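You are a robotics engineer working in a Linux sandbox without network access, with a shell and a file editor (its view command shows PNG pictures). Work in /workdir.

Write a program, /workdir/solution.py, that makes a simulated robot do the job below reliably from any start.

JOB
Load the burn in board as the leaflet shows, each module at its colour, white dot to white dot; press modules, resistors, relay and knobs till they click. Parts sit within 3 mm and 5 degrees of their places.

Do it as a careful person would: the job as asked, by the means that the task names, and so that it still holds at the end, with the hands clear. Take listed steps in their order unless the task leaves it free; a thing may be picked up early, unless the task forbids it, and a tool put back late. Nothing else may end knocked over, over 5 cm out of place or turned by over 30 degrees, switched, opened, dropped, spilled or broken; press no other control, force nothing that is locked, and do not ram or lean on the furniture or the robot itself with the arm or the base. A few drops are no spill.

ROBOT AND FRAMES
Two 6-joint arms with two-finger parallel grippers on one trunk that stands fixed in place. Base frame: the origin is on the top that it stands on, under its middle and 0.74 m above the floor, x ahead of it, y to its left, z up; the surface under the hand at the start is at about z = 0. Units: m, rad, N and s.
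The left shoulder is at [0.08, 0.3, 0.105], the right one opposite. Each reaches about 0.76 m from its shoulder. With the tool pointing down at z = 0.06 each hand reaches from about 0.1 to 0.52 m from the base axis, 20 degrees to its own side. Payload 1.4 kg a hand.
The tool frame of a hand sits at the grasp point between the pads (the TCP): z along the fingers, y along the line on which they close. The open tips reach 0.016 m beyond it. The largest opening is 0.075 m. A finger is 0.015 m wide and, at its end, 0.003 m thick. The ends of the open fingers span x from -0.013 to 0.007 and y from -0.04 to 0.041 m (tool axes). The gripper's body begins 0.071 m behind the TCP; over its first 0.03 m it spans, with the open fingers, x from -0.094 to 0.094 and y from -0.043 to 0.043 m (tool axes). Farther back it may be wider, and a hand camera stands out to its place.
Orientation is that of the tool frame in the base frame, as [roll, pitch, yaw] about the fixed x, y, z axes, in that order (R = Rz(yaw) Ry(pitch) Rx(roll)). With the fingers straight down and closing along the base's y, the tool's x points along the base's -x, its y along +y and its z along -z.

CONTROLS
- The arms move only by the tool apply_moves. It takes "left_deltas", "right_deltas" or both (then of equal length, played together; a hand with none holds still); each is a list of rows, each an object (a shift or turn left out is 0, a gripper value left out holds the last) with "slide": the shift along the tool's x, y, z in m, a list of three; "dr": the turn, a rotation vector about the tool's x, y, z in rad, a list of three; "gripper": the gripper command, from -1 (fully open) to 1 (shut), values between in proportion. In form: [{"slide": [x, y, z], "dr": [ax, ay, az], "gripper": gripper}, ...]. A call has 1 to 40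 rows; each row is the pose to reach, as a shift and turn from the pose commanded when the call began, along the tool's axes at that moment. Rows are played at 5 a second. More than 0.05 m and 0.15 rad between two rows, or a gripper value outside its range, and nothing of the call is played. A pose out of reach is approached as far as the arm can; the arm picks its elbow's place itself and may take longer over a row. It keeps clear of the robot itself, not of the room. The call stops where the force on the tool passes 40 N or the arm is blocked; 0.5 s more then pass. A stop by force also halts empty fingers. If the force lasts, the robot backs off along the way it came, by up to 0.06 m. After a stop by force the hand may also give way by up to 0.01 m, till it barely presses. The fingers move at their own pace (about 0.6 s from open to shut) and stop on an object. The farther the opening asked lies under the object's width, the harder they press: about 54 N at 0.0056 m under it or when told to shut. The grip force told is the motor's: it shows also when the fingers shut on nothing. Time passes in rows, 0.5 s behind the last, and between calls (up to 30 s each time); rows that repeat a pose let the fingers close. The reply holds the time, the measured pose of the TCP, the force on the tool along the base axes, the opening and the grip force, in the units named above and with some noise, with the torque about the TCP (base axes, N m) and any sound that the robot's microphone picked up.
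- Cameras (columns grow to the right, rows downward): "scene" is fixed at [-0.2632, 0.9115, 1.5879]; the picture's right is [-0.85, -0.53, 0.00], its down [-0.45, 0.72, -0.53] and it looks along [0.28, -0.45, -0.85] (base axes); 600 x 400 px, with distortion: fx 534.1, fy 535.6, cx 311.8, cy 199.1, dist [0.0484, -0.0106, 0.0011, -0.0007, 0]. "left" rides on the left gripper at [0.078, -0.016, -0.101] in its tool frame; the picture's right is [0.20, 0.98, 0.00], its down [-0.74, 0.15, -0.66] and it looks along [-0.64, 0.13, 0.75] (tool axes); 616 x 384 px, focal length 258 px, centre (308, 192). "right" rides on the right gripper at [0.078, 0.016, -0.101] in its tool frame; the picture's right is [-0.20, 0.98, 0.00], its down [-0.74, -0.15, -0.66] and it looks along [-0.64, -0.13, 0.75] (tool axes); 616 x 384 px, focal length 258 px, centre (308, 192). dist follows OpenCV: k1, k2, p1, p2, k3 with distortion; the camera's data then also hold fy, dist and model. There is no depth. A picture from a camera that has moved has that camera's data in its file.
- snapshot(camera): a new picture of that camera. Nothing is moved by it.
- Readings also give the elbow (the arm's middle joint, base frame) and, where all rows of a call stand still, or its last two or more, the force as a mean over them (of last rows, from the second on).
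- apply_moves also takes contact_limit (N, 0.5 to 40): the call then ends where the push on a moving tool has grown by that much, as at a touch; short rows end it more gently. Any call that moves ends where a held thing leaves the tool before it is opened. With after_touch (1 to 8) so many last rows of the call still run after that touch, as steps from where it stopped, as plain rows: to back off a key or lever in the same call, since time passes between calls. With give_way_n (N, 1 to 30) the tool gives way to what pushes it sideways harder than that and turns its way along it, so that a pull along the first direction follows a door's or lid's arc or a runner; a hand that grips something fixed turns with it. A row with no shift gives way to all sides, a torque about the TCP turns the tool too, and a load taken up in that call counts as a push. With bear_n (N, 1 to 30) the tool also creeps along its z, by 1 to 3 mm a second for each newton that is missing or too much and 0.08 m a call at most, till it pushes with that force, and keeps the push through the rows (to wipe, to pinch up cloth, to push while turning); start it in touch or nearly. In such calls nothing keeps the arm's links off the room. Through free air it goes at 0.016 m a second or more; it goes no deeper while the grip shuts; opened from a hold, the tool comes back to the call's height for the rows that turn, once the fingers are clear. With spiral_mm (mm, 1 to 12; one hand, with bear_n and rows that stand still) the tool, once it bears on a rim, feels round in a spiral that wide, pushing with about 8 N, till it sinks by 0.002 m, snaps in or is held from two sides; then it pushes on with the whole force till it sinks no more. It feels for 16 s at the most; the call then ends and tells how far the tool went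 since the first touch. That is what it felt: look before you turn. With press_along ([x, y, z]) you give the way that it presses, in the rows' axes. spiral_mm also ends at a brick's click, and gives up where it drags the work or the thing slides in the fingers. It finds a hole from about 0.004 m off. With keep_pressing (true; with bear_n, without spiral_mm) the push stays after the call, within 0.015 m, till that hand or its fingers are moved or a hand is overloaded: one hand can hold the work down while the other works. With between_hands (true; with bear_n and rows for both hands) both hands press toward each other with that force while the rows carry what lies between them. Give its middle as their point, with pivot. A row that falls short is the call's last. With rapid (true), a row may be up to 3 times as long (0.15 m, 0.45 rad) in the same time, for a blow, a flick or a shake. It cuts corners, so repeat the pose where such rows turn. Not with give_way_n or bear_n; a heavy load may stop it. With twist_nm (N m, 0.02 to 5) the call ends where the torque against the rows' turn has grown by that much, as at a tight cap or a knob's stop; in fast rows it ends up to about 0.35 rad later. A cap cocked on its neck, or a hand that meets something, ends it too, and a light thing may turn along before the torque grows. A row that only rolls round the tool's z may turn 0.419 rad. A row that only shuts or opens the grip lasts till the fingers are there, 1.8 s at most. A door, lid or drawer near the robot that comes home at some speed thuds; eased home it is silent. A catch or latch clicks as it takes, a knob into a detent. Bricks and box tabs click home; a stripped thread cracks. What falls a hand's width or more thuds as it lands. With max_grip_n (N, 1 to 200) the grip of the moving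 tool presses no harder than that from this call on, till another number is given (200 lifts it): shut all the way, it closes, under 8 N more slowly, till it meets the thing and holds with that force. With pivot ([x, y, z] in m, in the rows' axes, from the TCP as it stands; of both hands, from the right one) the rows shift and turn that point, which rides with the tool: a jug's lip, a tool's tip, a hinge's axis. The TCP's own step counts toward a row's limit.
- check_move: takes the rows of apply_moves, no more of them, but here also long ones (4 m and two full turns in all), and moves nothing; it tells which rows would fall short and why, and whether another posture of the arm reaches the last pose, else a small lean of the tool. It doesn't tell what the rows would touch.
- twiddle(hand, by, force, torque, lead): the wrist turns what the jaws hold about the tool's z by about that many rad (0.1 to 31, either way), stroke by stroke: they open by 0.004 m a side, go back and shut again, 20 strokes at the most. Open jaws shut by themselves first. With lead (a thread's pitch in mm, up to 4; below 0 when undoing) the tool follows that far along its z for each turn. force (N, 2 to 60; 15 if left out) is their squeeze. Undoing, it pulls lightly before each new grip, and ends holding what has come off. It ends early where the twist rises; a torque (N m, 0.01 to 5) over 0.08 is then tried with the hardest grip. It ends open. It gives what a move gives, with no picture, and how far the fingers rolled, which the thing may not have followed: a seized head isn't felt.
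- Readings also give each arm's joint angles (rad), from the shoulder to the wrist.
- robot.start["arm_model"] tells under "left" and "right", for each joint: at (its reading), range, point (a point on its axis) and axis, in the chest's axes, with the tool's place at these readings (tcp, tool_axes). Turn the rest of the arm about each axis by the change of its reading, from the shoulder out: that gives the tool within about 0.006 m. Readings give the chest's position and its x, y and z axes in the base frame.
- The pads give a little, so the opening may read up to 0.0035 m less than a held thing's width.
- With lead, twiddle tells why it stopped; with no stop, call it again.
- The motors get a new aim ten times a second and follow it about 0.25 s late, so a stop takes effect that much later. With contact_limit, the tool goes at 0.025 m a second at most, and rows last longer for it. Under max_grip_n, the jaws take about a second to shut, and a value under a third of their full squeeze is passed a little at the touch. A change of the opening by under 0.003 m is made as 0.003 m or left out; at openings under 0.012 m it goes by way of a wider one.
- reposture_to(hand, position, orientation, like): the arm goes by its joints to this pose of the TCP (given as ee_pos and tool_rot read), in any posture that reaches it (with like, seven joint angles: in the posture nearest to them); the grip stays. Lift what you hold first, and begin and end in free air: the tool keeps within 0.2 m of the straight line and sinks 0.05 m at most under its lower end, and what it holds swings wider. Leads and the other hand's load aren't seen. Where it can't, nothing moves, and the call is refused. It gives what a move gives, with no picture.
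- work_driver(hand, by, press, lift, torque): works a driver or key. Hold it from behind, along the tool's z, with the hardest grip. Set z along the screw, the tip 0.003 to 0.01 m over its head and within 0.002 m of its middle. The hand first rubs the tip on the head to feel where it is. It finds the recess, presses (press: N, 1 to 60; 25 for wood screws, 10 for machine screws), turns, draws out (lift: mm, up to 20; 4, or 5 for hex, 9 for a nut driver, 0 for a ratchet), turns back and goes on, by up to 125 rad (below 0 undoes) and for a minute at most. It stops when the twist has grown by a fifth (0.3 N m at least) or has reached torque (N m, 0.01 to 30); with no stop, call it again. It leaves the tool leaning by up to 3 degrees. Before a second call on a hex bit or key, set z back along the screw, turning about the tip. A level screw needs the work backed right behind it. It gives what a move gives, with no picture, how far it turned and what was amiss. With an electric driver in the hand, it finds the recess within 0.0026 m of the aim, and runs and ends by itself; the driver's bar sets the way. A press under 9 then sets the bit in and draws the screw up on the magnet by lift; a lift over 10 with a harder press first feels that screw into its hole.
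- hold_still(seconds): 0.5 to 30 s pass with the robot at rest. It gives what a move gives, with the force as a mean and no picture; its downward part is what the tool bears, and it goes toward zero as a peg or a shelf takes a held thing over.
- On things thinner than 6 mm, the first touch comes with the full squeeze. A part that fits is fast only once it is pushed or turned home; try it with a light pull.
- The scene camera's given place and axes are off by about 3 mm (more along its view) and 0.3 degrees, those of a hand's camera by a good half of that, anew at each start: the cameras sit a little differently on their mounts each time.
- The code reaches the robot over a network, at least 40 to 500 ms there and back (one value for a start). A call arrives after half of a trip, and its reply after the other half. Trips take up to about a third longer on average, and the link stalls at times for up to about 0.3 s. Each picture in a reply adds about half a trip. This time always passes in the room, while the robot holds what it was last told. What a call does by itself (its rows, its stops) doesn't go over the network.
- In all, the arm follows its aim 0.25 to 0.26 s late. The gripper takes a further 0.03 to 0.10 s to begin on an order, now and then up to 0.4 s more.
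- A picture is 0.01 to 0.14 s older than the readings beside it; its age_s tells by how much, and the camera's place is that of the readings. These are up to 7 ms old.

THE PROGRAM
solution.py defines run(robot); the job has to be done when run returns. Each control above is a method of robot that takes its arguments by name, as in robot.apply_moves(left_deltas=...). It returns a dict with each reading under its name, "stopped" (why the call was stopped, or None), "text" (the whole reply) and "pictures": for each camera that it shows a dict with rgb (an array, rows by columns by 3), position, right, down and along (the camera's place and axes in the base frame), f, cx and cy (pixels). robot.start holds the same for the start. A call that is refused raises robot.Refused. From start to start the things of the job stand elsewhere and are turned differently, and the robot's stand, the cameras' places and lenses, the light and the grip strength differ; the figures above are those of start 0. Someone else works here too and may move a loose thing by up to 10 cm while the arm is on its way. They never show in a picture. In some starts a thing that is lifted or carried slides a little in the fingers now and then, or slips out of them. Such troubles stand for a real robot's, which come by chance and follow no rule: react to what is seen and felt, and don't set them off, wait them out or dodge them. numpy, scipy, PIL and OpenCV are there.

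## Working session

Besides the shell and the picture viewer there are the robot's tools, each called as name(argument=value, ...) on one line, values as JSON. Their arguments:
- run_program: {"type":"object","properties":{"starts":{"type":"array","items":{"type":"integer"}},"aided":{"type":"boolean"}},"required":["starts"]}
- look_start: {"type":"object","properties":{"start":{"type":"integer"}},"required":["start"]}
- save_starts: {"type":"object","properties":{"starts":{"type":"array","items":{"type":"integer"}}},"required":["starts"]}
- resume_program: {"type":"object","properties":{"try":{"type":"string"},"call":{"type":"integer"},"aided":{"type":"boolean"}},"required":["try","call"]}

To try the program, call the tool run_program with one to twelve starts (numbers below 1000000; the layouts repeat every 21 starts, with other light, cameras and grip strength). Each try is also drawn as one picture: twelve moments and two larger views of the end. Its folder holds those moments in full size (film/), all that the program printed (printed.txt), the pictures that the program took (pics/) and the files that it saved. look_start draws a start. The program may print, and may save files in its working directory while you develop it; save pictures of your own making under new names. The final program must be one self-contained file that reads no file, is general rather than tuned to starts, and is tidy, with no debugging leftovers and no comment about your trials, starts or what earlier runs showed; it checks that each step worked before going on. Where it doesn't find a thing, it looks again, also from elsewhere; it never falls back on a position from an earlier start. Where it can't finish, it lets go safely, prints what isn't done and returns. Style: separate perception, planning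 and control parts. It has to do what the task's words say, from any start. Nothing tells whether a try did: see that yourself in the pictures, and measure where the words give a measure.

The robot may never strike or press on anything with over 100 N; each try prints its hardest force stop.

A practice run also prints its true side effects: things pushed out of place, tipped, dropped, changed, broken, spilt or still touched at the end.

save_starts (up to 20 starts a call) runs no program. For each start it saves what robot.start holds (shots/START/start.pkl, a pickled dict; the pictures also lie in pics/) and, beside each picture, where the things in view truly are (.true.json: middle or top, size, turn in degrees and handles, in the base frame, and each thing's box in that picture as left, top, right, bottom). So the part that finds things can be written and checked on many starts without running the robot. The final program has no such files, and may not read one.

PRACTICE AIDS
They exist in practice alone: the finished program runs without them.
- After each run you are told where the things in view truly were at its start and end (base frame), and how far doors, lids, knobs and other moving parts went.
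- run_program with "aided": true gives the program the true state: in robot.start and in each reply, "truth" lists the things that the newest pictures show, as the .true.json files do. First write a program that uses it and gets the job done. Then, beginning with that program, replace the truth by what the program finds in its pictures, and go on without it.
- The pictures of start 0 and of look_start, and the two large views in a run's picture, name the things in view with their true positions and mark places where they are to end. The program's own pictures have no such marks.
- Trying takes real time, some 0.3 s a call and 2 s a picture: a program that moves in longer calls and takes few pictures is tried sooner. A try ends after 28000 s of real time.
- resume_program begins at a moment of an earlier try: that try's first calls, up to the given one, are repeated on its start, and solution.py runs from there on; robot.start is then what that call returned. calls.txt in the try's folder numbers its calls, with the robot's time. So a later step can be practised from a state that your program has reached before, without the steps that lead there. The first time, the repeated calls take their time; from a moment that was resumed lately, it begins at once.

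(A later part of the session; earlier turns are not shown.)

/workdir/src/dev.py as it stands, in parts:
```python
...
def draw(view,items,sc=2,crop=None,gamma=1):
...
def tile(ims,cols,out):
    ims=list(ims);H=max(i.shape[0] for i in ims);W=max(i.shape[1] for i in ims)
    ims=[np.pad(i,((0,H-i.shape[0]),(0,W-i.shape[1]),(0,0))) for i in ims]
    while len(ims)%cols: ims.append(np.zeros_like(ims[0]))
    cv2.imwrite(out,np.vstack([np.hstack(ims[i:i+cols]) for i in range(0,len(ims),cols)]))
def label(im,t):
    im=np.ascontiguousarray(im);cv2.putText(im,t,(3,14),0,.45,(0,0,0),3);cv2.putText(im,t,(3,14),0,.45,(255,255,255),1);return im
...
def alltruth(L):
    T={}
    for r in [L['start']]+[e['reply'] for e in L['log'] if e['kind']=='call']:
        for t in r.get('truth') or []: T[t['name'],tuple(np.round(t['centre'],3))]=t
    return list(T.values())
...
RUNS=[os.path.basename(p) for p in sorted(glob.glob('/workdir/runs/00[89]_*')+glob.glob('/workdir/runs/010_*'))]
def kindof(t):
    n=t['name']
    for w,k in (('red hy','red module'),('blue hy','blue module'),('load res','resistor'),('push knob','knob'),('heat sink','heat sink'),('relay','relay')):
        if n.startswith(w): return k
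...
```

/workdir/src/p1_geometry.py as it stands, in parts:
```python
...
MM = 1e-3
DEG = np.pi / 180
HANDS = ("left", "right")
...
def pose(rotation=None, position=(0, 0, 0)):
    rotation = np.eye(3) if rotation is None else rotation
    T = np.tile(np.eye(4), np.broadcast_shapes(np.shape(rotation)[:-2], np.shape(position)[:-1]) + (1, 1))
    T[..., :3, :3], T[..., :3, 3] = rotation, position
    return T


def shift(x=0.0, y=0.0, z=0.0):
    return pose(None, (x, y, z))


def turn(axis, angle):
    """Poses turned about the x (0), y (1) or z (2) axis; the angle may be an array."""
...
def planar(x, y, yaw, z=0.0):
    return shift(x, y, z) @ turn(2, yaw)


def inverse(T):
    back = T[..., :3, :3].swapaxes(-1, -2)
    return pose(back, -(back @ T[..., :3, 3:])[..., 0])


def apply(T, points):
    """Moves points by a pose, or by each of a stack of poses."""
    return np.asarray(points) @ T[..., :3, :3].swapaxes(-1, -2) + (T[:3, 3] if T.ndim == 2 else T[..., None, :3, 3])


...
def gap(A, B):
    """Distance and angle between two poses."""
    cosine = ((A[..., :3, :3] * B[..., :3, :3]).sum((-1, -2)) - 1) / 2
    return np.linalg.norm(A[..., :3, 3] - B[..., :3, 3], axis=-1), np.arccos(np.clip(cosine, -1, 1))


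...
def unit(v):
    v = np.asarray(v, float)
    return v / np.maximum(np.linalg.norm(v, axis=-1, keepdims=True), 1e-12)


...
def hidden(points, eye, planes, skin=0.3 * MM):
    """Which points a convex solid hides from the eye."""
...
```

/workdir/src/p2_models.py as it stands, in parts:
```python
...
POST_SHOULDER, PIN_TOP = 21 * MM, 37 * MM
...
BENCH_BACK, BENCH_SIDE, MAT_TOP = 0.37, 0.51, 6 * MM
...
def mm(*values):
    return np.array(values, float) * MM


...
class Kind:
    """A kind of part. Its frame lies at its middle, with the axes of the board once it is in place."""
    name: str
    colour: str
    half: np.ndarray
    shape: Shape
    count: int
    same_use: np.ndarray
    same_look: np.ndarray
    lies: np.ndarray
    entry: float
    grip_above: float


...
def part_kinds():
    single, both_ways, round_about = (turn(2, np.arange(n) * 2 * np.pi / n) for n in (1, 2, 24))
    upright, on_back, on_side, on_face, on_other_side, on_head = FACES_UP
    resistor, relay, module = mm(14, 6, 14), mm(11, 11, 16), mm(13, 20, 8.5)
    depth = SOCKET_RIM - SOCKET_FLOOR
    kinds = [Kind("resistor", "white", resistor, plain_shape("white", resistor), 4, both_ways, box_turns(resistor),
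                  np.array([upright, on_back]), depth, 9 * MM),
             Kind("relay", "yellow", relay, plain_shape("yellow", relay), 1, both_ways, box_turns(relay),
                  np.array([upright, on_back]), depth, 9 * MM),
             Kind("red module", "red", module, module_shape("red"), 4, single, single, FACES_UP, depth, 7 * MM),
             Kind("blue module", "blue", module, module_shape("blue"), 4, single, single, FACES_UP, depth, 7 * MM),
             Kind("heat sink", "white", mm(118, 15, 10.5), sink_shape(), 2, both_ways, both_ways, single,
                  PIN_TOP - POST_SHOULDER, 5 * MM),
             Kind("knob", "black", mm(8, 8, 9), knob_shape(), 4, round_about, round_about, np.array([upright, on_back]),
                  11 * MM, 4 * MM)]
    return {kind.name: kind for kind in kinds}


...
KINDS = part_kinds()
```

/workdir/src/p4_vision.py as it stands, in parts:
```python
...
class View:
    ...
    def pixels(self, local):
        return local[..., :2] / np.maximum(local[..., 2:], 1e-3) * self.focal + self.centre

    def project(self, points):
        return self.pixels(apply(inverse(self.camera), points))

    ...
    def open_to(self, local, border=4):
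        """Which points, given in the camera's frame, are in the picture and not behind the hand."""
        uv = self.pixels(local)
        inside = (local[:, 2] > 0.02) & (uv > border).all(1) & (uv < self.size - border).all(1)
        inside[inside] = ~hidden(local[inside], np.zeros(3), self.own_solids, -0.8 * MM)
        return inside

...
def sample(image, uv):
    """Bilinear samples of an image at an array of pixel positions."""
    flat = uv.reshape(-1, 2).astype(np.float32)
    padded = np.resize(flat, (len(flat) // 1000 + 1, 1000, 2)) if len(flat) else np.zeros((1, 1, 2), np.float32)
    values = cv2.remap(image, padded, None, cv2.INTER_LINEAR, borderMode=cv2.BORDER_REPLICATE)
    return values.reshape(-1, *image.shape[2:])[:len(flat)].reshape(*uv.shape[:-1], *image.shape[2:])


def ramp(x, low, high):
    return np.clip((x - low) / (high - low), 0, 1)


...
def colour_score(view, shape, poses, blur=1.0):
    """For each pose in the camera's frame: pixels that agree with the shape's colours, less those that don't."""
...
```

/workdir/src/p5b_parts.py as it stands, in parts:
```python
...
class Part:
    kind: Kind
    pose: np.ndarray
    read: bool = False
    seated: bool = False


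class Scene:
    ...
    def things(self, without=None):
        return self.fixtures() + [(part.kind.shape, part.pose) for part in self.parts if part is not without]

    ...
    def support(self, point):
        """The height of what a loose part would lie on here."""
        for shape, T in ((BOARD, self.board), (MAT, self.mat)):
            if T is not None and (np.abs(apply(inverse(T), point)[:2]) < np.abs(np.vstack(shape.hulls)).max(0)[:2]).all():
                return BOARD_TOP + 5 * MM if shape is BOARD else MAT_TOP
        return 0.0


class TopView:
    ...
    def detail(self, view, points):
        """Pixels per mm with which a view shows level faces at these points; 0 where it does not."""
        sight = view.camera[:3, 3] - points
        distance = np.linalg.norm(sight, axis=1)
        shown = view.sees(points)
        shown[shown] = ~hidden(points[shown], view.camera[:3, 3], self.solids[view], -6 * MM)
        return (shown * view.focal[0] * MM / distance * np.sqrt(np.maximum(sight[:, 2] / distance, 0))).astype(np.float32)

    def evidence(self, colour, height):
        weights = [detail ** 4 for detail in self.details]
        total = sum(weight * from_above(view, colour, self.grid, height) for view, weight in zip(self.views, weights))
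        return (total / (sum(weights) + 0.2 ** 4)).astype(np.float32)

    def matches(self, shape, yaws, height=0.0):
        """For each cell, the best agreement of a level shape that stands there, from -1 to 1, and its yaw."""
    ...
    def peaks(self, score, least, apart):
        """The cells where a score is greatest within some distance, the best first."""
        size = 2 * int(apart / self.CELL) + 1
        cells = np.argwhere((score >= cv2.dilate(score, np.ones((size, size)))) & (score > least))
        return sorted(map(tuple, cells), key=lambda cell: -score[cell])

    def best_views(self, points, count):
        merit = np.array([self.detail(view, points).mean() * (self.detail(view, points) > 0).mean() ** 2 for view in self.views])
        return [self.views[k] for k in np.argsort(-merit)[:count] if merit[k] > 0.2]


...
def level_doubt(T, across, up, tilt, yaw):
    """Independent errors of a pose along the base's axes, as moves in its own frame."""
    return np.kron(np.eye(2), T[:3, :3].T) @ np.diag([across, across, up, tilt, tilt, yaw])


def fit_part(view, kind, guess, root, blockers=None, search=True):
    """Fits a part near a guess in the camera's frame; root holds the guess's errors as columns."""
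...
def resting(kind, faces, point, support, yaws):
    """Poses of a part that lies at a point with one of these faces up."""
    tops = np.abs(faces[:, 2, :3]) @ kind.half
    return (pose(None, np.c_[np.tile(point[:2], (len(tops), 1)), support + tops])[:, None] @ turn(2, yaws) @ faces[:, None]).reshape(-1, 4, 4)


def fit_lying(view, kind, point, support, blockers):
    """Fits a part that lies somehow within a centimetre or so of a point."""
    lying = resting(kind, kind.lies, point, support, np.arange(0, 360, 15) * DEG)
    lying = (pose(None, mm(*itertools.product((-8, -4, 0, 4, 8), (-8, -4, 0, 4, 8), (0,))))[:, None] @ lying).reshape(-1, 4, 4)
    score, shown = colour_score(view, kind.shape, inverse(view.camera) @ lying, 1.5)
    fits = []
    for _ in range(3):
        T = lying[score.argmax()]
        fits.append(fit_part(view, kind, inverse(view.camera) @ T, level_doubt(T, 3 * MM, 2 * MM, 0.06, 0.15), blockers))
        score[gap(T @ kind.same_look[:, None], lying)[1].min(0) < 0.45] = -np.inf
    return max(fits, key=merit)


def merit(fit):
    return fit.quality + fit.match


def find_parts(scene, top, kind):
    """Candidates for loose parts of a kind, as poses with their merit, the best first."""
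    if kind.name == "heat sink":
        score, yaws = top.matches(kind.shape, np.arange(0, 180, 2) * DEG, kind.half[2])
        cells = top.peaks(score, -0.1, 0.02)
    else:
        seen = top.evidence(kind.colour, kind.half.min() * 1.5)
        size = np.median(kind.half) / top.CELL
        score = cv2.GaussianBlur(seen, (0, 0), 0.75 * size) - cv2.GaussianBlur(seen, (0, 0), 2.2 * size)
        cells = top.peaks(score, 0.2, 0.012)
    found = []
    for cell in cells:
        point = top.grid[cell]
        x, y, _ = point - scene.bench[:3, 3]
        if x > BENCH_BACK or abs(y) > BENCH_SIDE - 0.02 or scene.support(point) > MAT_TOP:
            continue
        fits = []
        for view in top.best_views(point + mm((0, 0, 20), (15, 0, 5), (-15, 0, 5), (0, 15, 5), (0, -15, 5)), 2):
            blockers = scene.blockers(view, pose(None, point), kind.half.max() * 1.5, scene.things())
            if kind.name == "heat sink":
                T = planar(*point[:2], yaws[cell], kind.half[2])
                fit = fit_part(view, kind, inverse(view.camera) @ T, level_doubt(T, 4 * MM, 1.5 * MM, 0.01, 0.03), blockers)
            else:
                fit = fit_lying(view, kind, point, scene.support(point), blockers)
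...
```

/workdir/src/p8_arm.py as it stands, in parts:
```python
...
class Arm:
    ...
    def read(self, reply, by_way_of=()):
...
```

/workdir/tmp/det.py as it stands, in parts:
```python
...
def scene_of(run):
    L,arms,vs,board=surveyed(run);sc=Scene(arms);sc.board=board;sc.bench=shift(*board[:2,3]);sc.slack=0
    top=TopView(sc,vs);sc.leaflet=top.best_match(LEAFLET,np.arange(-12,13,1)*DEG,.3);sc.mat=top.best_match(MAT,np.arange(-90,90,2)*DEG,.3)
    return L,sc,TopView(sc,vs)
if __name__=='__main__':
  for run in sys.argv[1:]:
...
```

```bash
cd /workdir; python - <<'E'
s=open('src/p5b_parts.py').read()
i=s.index('def fit_lying')
s=s[:i]+'''def fit_lying(view, kind, point, support, blockers):
    """Fits a part that lies somehow within a centimetre or so of a point."""
    offsets = pose(None, mm(*itertools.product((-8, -4, 0, 4, 8), (-8, -4, 0, 4, 8), (0,))))
    lying = (offsets[:, None] @ resting(kind, kind.lies, point, support, np.arange(0, 360, 15) * DEG)).reshape(-1, 4, 4)
    score = colour_score(view, kind.shape, inverse(view.camera) @ lying, 1.5)[0]
    fits = []
    while len(fits) < 3 and np.isfinite(score.max()):
        T = lying[score.argmax()]
        fits.append(fit_part(view, kind, inverse(view.camera) @ T, level_doubt(T, 3 * MM, 2 * MM, 0.06, 0.15), blockers))
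        score[gap(T @ kind.same_look[:, None], lying)[1].min(0) < 0.45] = -np.inf
    return max(fits, key=merit)


def merit(fit):
    return fit.quality + fit.match


def touches(part, point, margin):
    """Whether a point lies over or under a part, or nearly."""
    column = np.c_[np.tile(point[:2], (12, 1)), np.linspace(0, 0.07, 12)]
    return (np.abs(apply(inverse(part.pose), column)) < part.kind.half + margin).all(1).any()


def candidates(scene, top, kind):
    """Places on the bench where the colours hint at a part of this kind, each with a yaw, the likeliest first."""
    if kind.name == "heat sink":
        score, yaws = top.matches(kind.shape, np.arange(0, 180, 2) * DEG, kind.half[2])
        cells = top.peaks(score, -0.1, 0.02)
    else:
        seen, size = top.evidence(kind.colour, kind.half.min() * 1.5), np.median(kind.half) / top.CELL
        score = cv2.GaussianBlur(seen, (0, 0), 0.75 * size) - cv2.GaussianBlur(seen, (0, 0), 2.2 * size)
        cells, yaws = top.peaks(score, 0.2, 0.012), 0 * score
    for cell in cells:
        x, y, _ = top.grid[cell] - scene.bench[:3, 3]
        if x < BENCH_BACK and abs(y) < BENCH_SIDE - 0.02 and scene.support(top.grid[cell]) <= MAT_TOP:
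            if not any(touches(part, top.grid[cell], 3 * MM) for part in scene.parts):
                yield top.grid[cell], yaws[cell]


def find_parts(scene, top, kind):
    """Loose parts of a kind that are not known yet, the surest first."""
    found = []
    for point, yaw in itertools.islice(candidates(scene, top, kind), kind.count + 6):
        fits = []
        for view in top.best_views(point + mm((0, 0, 20), (15, 0, 5), (-15, 0, 5), (0, 15, 5), (0, -15, 5)), 2):
            blockers = scene.blockers(view, pose(None, point), kind.half.max() * 1.5, scene.things())
            if kind.name == "heat sink":
                T = planar(*point[:2], yaw, kind.half[2])
                fit = fit_part(view, kind, inverse(view.camera) @ T, level_doubt(T, 4 * MM, 1.5 * MM, 0.01, 0.03), blockers)
            else:
                fit = fit_lying(view, kind, point, scene.support(point), blockers)
            fits.append(Part(kind, view.camera @ fit.pose, merit(fit)))
        found += sorted(fits, key=lambda part: -part.merit)[:1]
    kept = []
    for part in sorted(found, key=lambda part: -part.merit):
        if not any(touches(other, part.pose[:3, 3], 3 * MM) for other in scene.parts + kept):
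            kept.append(part)
    return kept
'''
s=s.replace('''    read: bool = False
    seated: bool = False
''','''    merit: float
    votes: np.ndarray = 0.0
    seated: bool = False
''')
open('src/p5b_parts.py','w').write(s)
s=open('tmp/det.py').read()
s=s[:s.index("if __name__")]+'''ORDER=['heat sink','red module','blue module','relay','resistor','knob']
if __name__=='__main__':
  for run in RUNS[int(sys.argv[1])::2]:
    t=time.time();L,sc,top=scene_of(run);T=[t for t in alltruth(L) if kindof(t)];out=''
    for n in ORDER:
        kind=KINDS[n];F=find_parts(sc,top,kind);out+=' | '
        for k,p in enumerate(F[:kind.count+1]):
            d=min([np.linalg.norm(p.pose[:2,3]-t['centre'][:2]) for t in T if kindof(t)==n]+[9])
            out+=('/' if k==kind.count else '')+'%.1f'%p.merit+('' if d<.025 else '?')+('' if n!='knob' and 'mod' not in n or abs(p.pose[2,2])>.8 else 'L')+' '
        sc.parts+=F[:kind.count]
    print(run[4:],out,'%.0fs'%(time.time()-t),sc.leaflet is not None,sc.mat is not None,flush=True)
    pickle.dump(dict(board=sc.board,leaflet=sc.leaflet,mat=sc.mat,parts=[(p.kind.name,p.pose,p.merit) for p in sc.parts],terms={h:sc.arms[h].calibration.terms for h in HANDS}),open(f'tmp/sc_{run}.pkl','wb'))
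'''
open('tmp/det.py','w').write(s)
E
export OMP_NUM_THREADS=1; (python tmp/det.py 0 > tmp/d0.txt 2>&1 &  python tmp/det.py 1 > tmp/d1.txt 2>&1; wait); cat tmp/d0.txt tmp/d1.txt
```

```text
start0  | 1.8 1.7 /0.7?  | 1.8 1.7 1.7 1.5  | 1.6 1.6 1.5 1.4  | 1.8?  | 1.8 1.8 1.8 1.5 /1.1?  | 1.8? 1.7 1.6 1.6  10s True True
start22  | 1.8 1.7 /0.6?  | 1.6 1.6 1.5 1.4  | 1.6 1.4 1.4 1.0  | 1.8?  | 2.0 1.9 1.8? 1.5? /0.8?  | 1.7 1.6 1.6? 1.5  11s True True
start24  | 1.6 1.4 /0.6?  | 1.6 1.5 1.5 1.4  | 1.5 1.4 1.4 1.4  | 1.7?  | 1.7 1.6 1.6 1.4 /0.7?  | 1.5? 1.5? 1.5 1.4  11s True True
start27  | 1.5 1.3 /0.4?  | 1.7 1.7 1.6 1.5  | 1.6 1.5 1.3 1.3  | 1.7?  | 1.9 1.6 1.5 1.5 /0.9?  | 1.6 1.5 1.5 1.4  10s True True
start30  | 1.8 1.4 /0.5?  | 1.7 1.6 1.5 1.4  | 1.4 1.4 1.2 1.2  | 1.7?  | 1.8 1.7 1.6 1.4 /1.1?  | 1.6? 1.5 1.5? 1.3  11s True True
start28  | 1.9 1.8 /0.6?  | 1.7 1.7 1.7 1.6  | 1.6 1.5 1.4  | 1.8?  | 2.0 1.9 1.6 1.4? /1.3  | 1.5 1.4? 1.4 1.4 /0.1?L  10s True True
start33  | 1.9 1.6 /0.6?  | 1.7 1.6 1.6 1.6  | 1.7 1.7 1.4 1.3  | 1.8  | 1.8 1.6 1.5 1.4 /0.8?  | 1.7 1.7 1.6 1.6  10s True True
start35  | 1.8 1.7 /0.6?  | 1.7 1.6 1.5 0.8  | 1.6 1.6 1.5 1.5  | 1.6?  | 2.0 1.9 1.9 1.7 /1.1?  | 1.6? 1.5? 1.5 1.5  10s True True
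start38  | 1.8 1.8 /0.6?  | 1.6 1.6 1.5 1.5  | 1.6 1.5 1.5 1.5  | 1.9?  | 2.0 1.8 1.5 1.5 /1.1?  | 1.6? 1.6 1.5 1.4  10s True True
start40  | 1.8 1.6 /0.6?  | 1.7 1.6 1.6 1.5  | 1.7 1.6 1.5 1.1  | 1.7?  | 2.0 1.9 1.7 1.7 /1.1?  | 1.6 1.6 1.6? 1.5  11s True True
start5  | 1.9 1.8 /0.8?  | 1.7 1.6 1.6 1.6  | 1.7 1.6 1.4 1.3  | 1.9?  | 1.9 1.6 1.5 1.4 /1.2?  | 1.5 1.5 1.4? 1.3?  10s True True
start23  | 1.7 1.3 /0.5?  | 1.6 1.6 1.4 0.4?L  | 1.5 1.4 1.3 1.2  | 1.8  | 1.9 1.7 1.7 1.7 /1.2?  | 1.5 1.4 1.4 1.3?L  11s True True
start25  | 1.8 1.3 /0.4?  | 1.6 1.6 1.4 1.4  | 1.6 1.5 1.2  | 1.7?  | 1.7 1.6 1.6 1.3 /0.8?  | 1.6 1.6 1.5 1.4L  10s True True
start29  | 1.7 1.5 /0.6?  | 1.7 1.5 1.5 1.3  | 1.5 1.4 1.2 1.0  | 1.7  | 1.9 1.8 1.7 1.2 /0.9?  | 1.6 1.6 1.5 1.4  10s True True
start31  | 1.8 1.6 /0.6?  | 1.7 1.6 1.5 1.3  | 1.5 1.5 1.4 1.4  | 1.8?  | 1.7 1.7 1.7 1.3 /1.2?  | 1.7 1.6 1.6 1.6  10s True True
start32  | 1.9 1.5 /0.5?  | 1.8 1.8 1.7 1.6?  | 1.6 1.5 1.5 1.4  | 1.9?  | 1.8 1.8 1.8? 1.7? /1.2?  | 1.5? 1.5 1.5? 1.5?  10s True True
start34  | 1.6 1.4 /0.5?  | 1.8 1.5 1.4 1.2  | 1.5 1.5 1.4  | 1.7?  | 1.9 1.7 1.7 1.6? /1.4  | 1.5 1.5 1.5? 1.4  10s True True
start37  | 1.8 1.5 /0.6?  | 1.8 1.8 1.7 1.6  | 1.7 1.6 1.5  | 1.9?  | 1.9 1.8 1.7 1.7 /1.6?  | 1.6? 1.5 1.5 1.5? /1.2?L  10s True True
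start39  | 1.7 1.6 /0.5?  | 1.6 1.5 1.5 1.5  | 1.7 1.5 1.4 1.1  | 1.8?  | 1.9 1.7 1.7 1.7 /1.0?  | 1.6 1.4? 1.4 1.3  11s True True
```

```bash
cd /workdir; cat > tmp/e4.py <<'E'
from det import *
ims=[]
for run,n in (('010_start28','blue module'),('009_start25','blue module'),('010_start34','blue module'),('010_start37','blue module'),('009_start23','red module'),('010_start35','red module')):
    L,sc,top=scene_of(run);T=[t for t in alltruth(L) if kindof(t)==n];D=pickle.load(open(f'tmp/sc_{run}.pkl','rb'))
    for t in T:
        if min(np.linalg.norm(P[:2,3]-t['centre'][:2]) for k,P,m in D['parts'] if k==n and m>1)>.025:
            c=np.array(t['centre']);kind=KINDS[n];seen=top.evidence(kind.colour, kind.half.min() * 1.5);size=np.median(kind.half) / top.CELL
            score = cv2.GaussianBlur(seen, (0, 0), 0.75 * size) - cv2.GaussianBlur(seen, (0, 0), 2.2 * size);m=np.linalg.norm(top.grid[...,:2]-c[:2],axis=2)<.02
            print(run,c,score[m].max(),seen[m].max())
            for v in top.best_views(c+mm((0,0,10),(10,0,0),(0,10,0)),2):
                u=v.project(c[None])[0];ims.append(label(draw(v,[],3,(*u,32,32)),run[4:]));print('  ',top.detail(v,c[None]),v.arm.gain)
tile(ims,6,'tmp/a.png')
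E
python tmp/e4.py
```

```text
010_start28 [0.183 0.086 0.014] 0.31747204 0.60975
   [1.0543] [1.0959 1.1111 1.0968]
   [0.989] [1.0959 1.1111 1.0968]
009_start25 [0.494 0.112 0.015] 0.34959948 0.9137727
   [0.9797] [1.0811 1.0465 1.0515]
   [0.8192] [1.0811 1.0465 1.0515]
010_start34 [0.378 0.306 0.015] 0.3313074 0.4970739
   [0.7761] [0.9756 0.9574 0.9444]
   [0.5076] [1. 1. 1.]
010_start37 [0.091 0.031 0.009] 0.32623926 0.7016458
   [0.8629] [1.3333 1.3235 1.275 ]
   [0.7108] [1.3333 1.3235 1.275 ]
009_start23 [0.52  0.231 0.012] 0.7416519 0.8350929
   [0.9273] [1.0127 1.0714 1.0737]
   [0.7523] [1.0127 1.0714 1.0737]
010_start35 [0.668 0.262 0.009] 0.5102556 0.80559146
   [0.5712] [1.0256 1.0588 1.0625]
   [0.5008] [1.0256 1.0588 1.0625]
```

View /workdir/tmp/a.png

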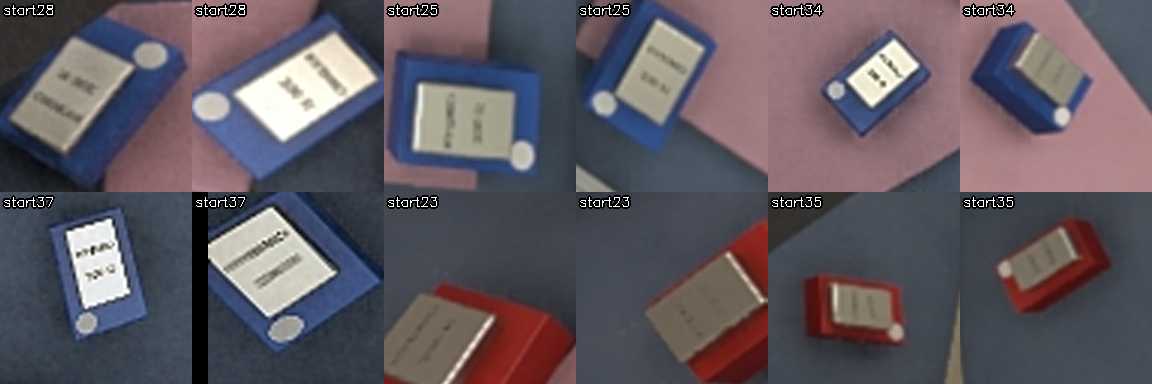

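```bash
cd /workdir; python - <<'E'
s=open('src/p5b_parts.py').read()
s=s.replace('''        score = cv2.GaussianBlur(seen, (0, 0), 0.75 * size)''','''        if "module" in kind.name:
            seen = cv2.morphologyEx(seen, cv2.MORPH_CLOSE, cv2.getStructuringElement(cv2.MORPH_ELLIPSE, (9, 9)))
        score = cv2.GaussianBlur(seen, (0, 0), 0.75 * size)''')
s=s.replace("level_doubt(T, 3 * MM, 2 * MM, 0.06, 0.15), blockers))","level_doubt(T, 3 * MM, 3 * MM, 0.1, 0.15), blockers))")
s+='''

def print_votes(view, kind, T, blockers):
    """For each way round that a part at T, in the camera's frame, could be: how far the picture speaks for it."""
    votes = np.zeros(len(kind.same_look))
    if kind.print_frame is None:
        return votes
    along, across = np.meshgrid(np.linspace(-1, 1, 21), (-2.3, -1.9, -0.5, 0, 0.5, 1.9, 2.3))
    points = np.c_[along.ravel() * kind.print_half[0], across.ravel() * kind.print_half[1], 0 * along.ravel()]
    for k, face in enumerate(T @ kind.same_look @ kind.print_frame):
        local = apply(face, points)
        facing = -face[:3, 2] @ unit(face[:3, 3])
        shown = (view.open_to(local) & ~hidden(local, np.zeros(3), blockers)).reshape(along.shape).all(0)
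        if facing > 0.25 and shown.mean() > 0.4:
            rows = sample(view.rgb, view.pixels(local)).sum(1).reshape(along.shape)[:, shown].mean(1)
            darkness = 1 - rows[2:5].mean() / min(rows[:2].mean(), rows[5:].mean())
            detail = view.focal[0] * MM / np.linalg.norm(face[:3, 3]) * facing
            votes[k] = np.clip(darkness / 0.04 - 1, -1, 2) * ramp(detail, 0.25, 0.9) * shown.mean()
    return votes
'''
open('src/p5b_parts.py','w').write(s)
s=open('src/p2_models.py').read()
s=s.replace('''    grip_above: float
''','''    print_frame: np.ndarray = None
    print_half: np.ndarray = None
''')
s=s.replace("np.array([upright, on_back]), depth, 9 * MM),\n             Kind(\"relay\"","np.array([upright, on_back]), depth, shift(*mm(0, -6, 4.2)) @ turn(0, np.pi / 2), mm(10.5, 2)),\n             Kind(\"relay\"")
s=s.replace("np.array([upright, on_back]), depth, 9 * MM),","np.array([upright, on_back]), depth, shift(z=16 * MM), mm(7.5, 2.2)),")
s=s.replace("FACES_UP, depth, 7 * MM)","FACES_UP, depth)").replace("PIN_TOP - POST_SHOULDER, 5 * MM)","PIN_TOP - POST_SHOULDER)").replace("11 * MM, 4 * MM)]","11 * MM)]")
open('src/p2_models.py','w').write(s)
s=open('tmp/det.py').read()
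s=s.replace("    print(run[4:]","""    ims=[]
    for p in sc.parts:
        if p.kind.print_frame is not None:
            for v in top.best_views(p.pose[:3,3]+mm((0,0,20),(15,0,5),(-15,0,5)),6):
                b=sc.blockers(v,p.pose,.03,sc.things(p));f=fit_part(v,p.kind,inverse(v.camera)@p.pose,level_doubt(p.pose,3*MM,2*MM,.03,.05),b)
                if merit(f)>1.2: p.votes=p.votes+print_votes(v,p.kind,f.pose,b)
            vs=np.sort(p.votes+np.zeros(8));out+=' [%.1f %.1f %.1f]'%(vs[-1],vs[-2],vs[-3])
    print(run[4:]""").replace("(p.kind.name,p.pose,p.merit)","(p.kind.name,p.pose@p.kind.same_look[np.argmax(p.votes)],p.merit)")
open('tmp/det.py','w').write(s)
E
export OMP_NUM_THREADS=1; (python tmp/det.py 0 > tmp/d0.txt 2>&1 &  python tmp/det.py 1 > tmp/d1.txt 2>&1; wait); cat tmp/d0.txt tmp/d1.txt | sed 's/True//g; s/  */ /g'
```

```text
start0 | 1.8 1.7 /0.7? | 1.8 1.8 1.8 1.7 | 1.7 1.5 1.5 1.4 | 1.8? | 1.9 1.8 1.8 1.6 /1.1? | 1.7 1.6? 1.6 1.6 [0.0 0.0 0.0] [4.0 0.0 0.0] [3.3 0.0 0.0] [4.8 0.0 0.0] [2.4 0.0 0.0] 12s 
start22 | 1.8 1.7 /0.6? | 1.6 1.6 1.6 1.5 | 1.6 1.4 1.4 1.3 | 1.8? | 2.0 1.9 1.8? 1.5? /0.8? | 1.7 1.6 1.6? 1.5 [0.0 0.0 0.0] [6.0 0.0 0.0] [10.5 0.0 0.0] [4.1 0.0 0.0] [1.1 0.0 0.0] 12s 
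start24 | 1.6 1.4 /0.6? | 1.6 1.6 1.5 1.5 | 1.5 1.5 1.4 1.4 | 1.7? | 1.8 1.7 1.6 1.4 /0.7? | 1.5? 1.5? 1.5 1.4 [0.0 0.0 -0.0] [3.3 0.0 0.0] [2.0 0.0 0.0] [4.0 0.0 0.0] [1.7 0.0 0.0] 12s 
start27 | 1.5 1.3 /0.4? | 1.7 1.6 1.6 1.6 | 1.6 1.5 1.3 1.3 | 1.7? | 1.9 1.6 1.5 1.5 /0.9? | 1.6 1.6 1.5 1.5 [0.0 0.0 0.0] [7.2 0.0 0.0] [1.5 0.0 0.0] [1.2 0.0 0.0] [3.8 0.0 0.0] 11s 
start30 | 1.8 1.4 /0.5? | 1.7 1.6 1.5 1.5 | 1.4 1.4 1.4 1.2 | 1.8? | 1.8 1.8 1.6 1.5 /1.1? | 1.6? 1.5 1.5? 1.3 [0.0 0.0 0.0] [1.9 0.0 0.0] [6.8 0.0 0.0] [3.2 0.0 0.0] [2.0 0.0 0.0] 12s 
start28 | 1.9 1.8 /0.6? | 1.7 1.7 1.7 1.6 | 1.6 1.5 1.4 1.2 | 1.8? | 2.0 1.9 1.6 1.3 /1.2? | 1.5 1.4? 1.4 1.4 /0.1?L [0.0 0.0 0.0] [5.1 0.0 0.0] [4.9 0.0 0.0] [2.7 0.0 0.0] [0.0 0.0 0.0] 12s 
start33 | 1.9 1.6 /0.6? | 1.7 1.6 1.6 1.6 | 1.7 1.7 1.5 1.4 | 1.8 | 1.8 1.6 1.6 1.4 /0.9? | 1.7 1.7 1.6 1.6 [0.0 0.0 0.0] [5.0 0.0 0.0] [1.4 0.0 0.0] [6.4 0.0 0.0] [2.0 0.0 0.0] 12s 
start35 | 1.8 1.7 /0.6? | 1.7 1.6 1.5 1.3 | 1.6 1.5 1.5 1.5 | 1.6? | 2.0 1.9 1.9 1.7 /1.1? | 1.6? 1.5? 1.5 1.5 [0.0 0.0 0.0] [4.8 0.0 0.0] [1.6 0.0 0.0] [5.4 0.0 0.0] [3.1 0.0 0.0] 12s 
start38 | 1.8 1.8 /0.6? | 1.6 1.6 1.6 1.5 | 1.6 1.5 1.5 1.5 | 1.9? | 2.0 1.6 1.5 1.5 /1.2? | 1.6? 1.6 1.5 1.4 [0.0 0.0 0.0] [3.4 0.0 0.0] [2.9 0.0 0.0] [0.7 0.0 0.0] [1.6 0.0 0.0] 11s 
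start40 | 1.8 1.6 /0.6? | 1.7 1.7 1.7 1.6 | 1.7 1.6 1.5 1.3 | 1.8? | 2.0 1.9 1.7 1.7 /1.1? | 1.6 1.6 1.6? 1.5 [0.0 0.0 0.0] [3.9 0.0 0.0] [4.9 0.0 0.0] [6.7 0.0 0.0] [2.5 0.0 0.0] 12s 
start5 | 1.9 1.8 /0.8? | 1.7 1.6 1.6 1.6 | 1.7 1.4 1.4 1.4 | 1.9? | 1.9 1.6 1.6 1.4 /1.2? | 1.5 1.5 1.3? 1.3? [1.3 1.3 0.0] [4.8 0.0 0.0] [1.8 0.0 0.0] [1.2 0.0 0.0] [0.0 0.0 0.0] 13s 
start23 | 1.7 1.3 /0.5? | 1.6 1.6 1.5 0.4?L | 1.6 1.5 1.4 1.3 | 1.9 | 1.9 1.7 1.7 1.7 /1.2? | 1.5 1.4 1.4 1.3?L [0.5 0.5 0.0] [5.2 0.0 0.0] [3.3 0.0 0.0] [4.6 0.0 0.0] [3.8 0.0 0.0] 12s 
start25 | 1.8 1.3 /0.4? | 1.7 1.7 1.6 1.4 | 1.7 1.5 1.5 1.4 | 1.8? | 1.7 1.7 1.7 1.2 /0.7? | 1.6 1.6 1.5 1.4L [0.0 0.0 0.0] [3.9 0.0 0.0] [3.4 0.0 0.0] [1.9 0.0 0.0] [0.0 0.0 0.0] 11s 
start29 | 1.7 1.5 /0.6? | 1.7 1.6 1.5 1.5 | 1.6 1.6 1.4 1.3 | 1.8 | 1.9 1.8 1.7 1.2 /0.9? | 1.6 1.6 1.5 1.4 [0.0 0.0 0.0] [4.9 0.0 0.0] [5.8 0.0 0.0] [1.4 0.0 0.0] [0.5 0.0 0.0] 12s 
start31 | 1.8 1.6 /0.6? | 1.7 1.6 1.6 1.6 | 1.6 1.5 1.4 1.4 | 1.9? | 1.7 1.7 1.7 1.3 /1.2? | 1.6 1.6 1.6 1.6 [0.0 0.0 0.0] [1.7 0.0 0.0] [3.9 0.0 0.0] [3.9 0.0 0.0] [0.3 0.0 0.0] 12s 
start32 | 1.9 1.5 /0.5? | 1.8 1.8 1.7 1.6? | 1.6 1.6? 1.5 1.5 | 1.9? | 1.8 1.8 1.8? 1.7? /1.2? | 1.5? 1.5 1.5? 1.5? [0.0 0.0 0.0] [2.0 0.0 0.0] [3.2 0.0 0.0] [3.5 0.0 0.0] [2.0 0.0 0.0] 12s 
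start34 | 1.6 1.4 /0.5? | 1.8 1.6 1.5 1.5 | 1.5 1.5 1.4 1.2 | 1.7? | 1.9 1.7 1.6 1.5 /1.2? | 1.5 1.5? 1.5 1.4 [0.0 0.0 0.0] [2.0 0.0 0.0] [1.4 0.0 0.0] [5.2 0.0 0.0] [1.6 0.0 0.0] 11s 
start37 | 1.8 1.5 /0.6? | 1.8 1.7 1.7 1.6 | 1.7 1.6 1.5 1.5 | 1.9? | 1.9 1.8 1.7 1.7 /1.2? | 1.6? 1.5 1.5 1.5? /1.2?L [1.1 1.1 0.0] [7.7 0.0 0.0] [7.5 0.0 0.0] [6.2 0.0 0.0] [0.0 0.0 0.0] 12s 
start39 | 1.7 1.6 /0.5? | 1.7 1.6 1.6 1.5 | 1.7 1.4 1.4 1.3 | 1.8? | 2.0 1.8 1.7 1.6 /1.0? | 1.6 1.4? 1.4 1.3 [0.7 0.7 -0.2] [5.5 0.0 0.0] [1.9 0.0 0.0] [3.8 0.0 0.0] [2.4 0.0 0.0] 12s 
```

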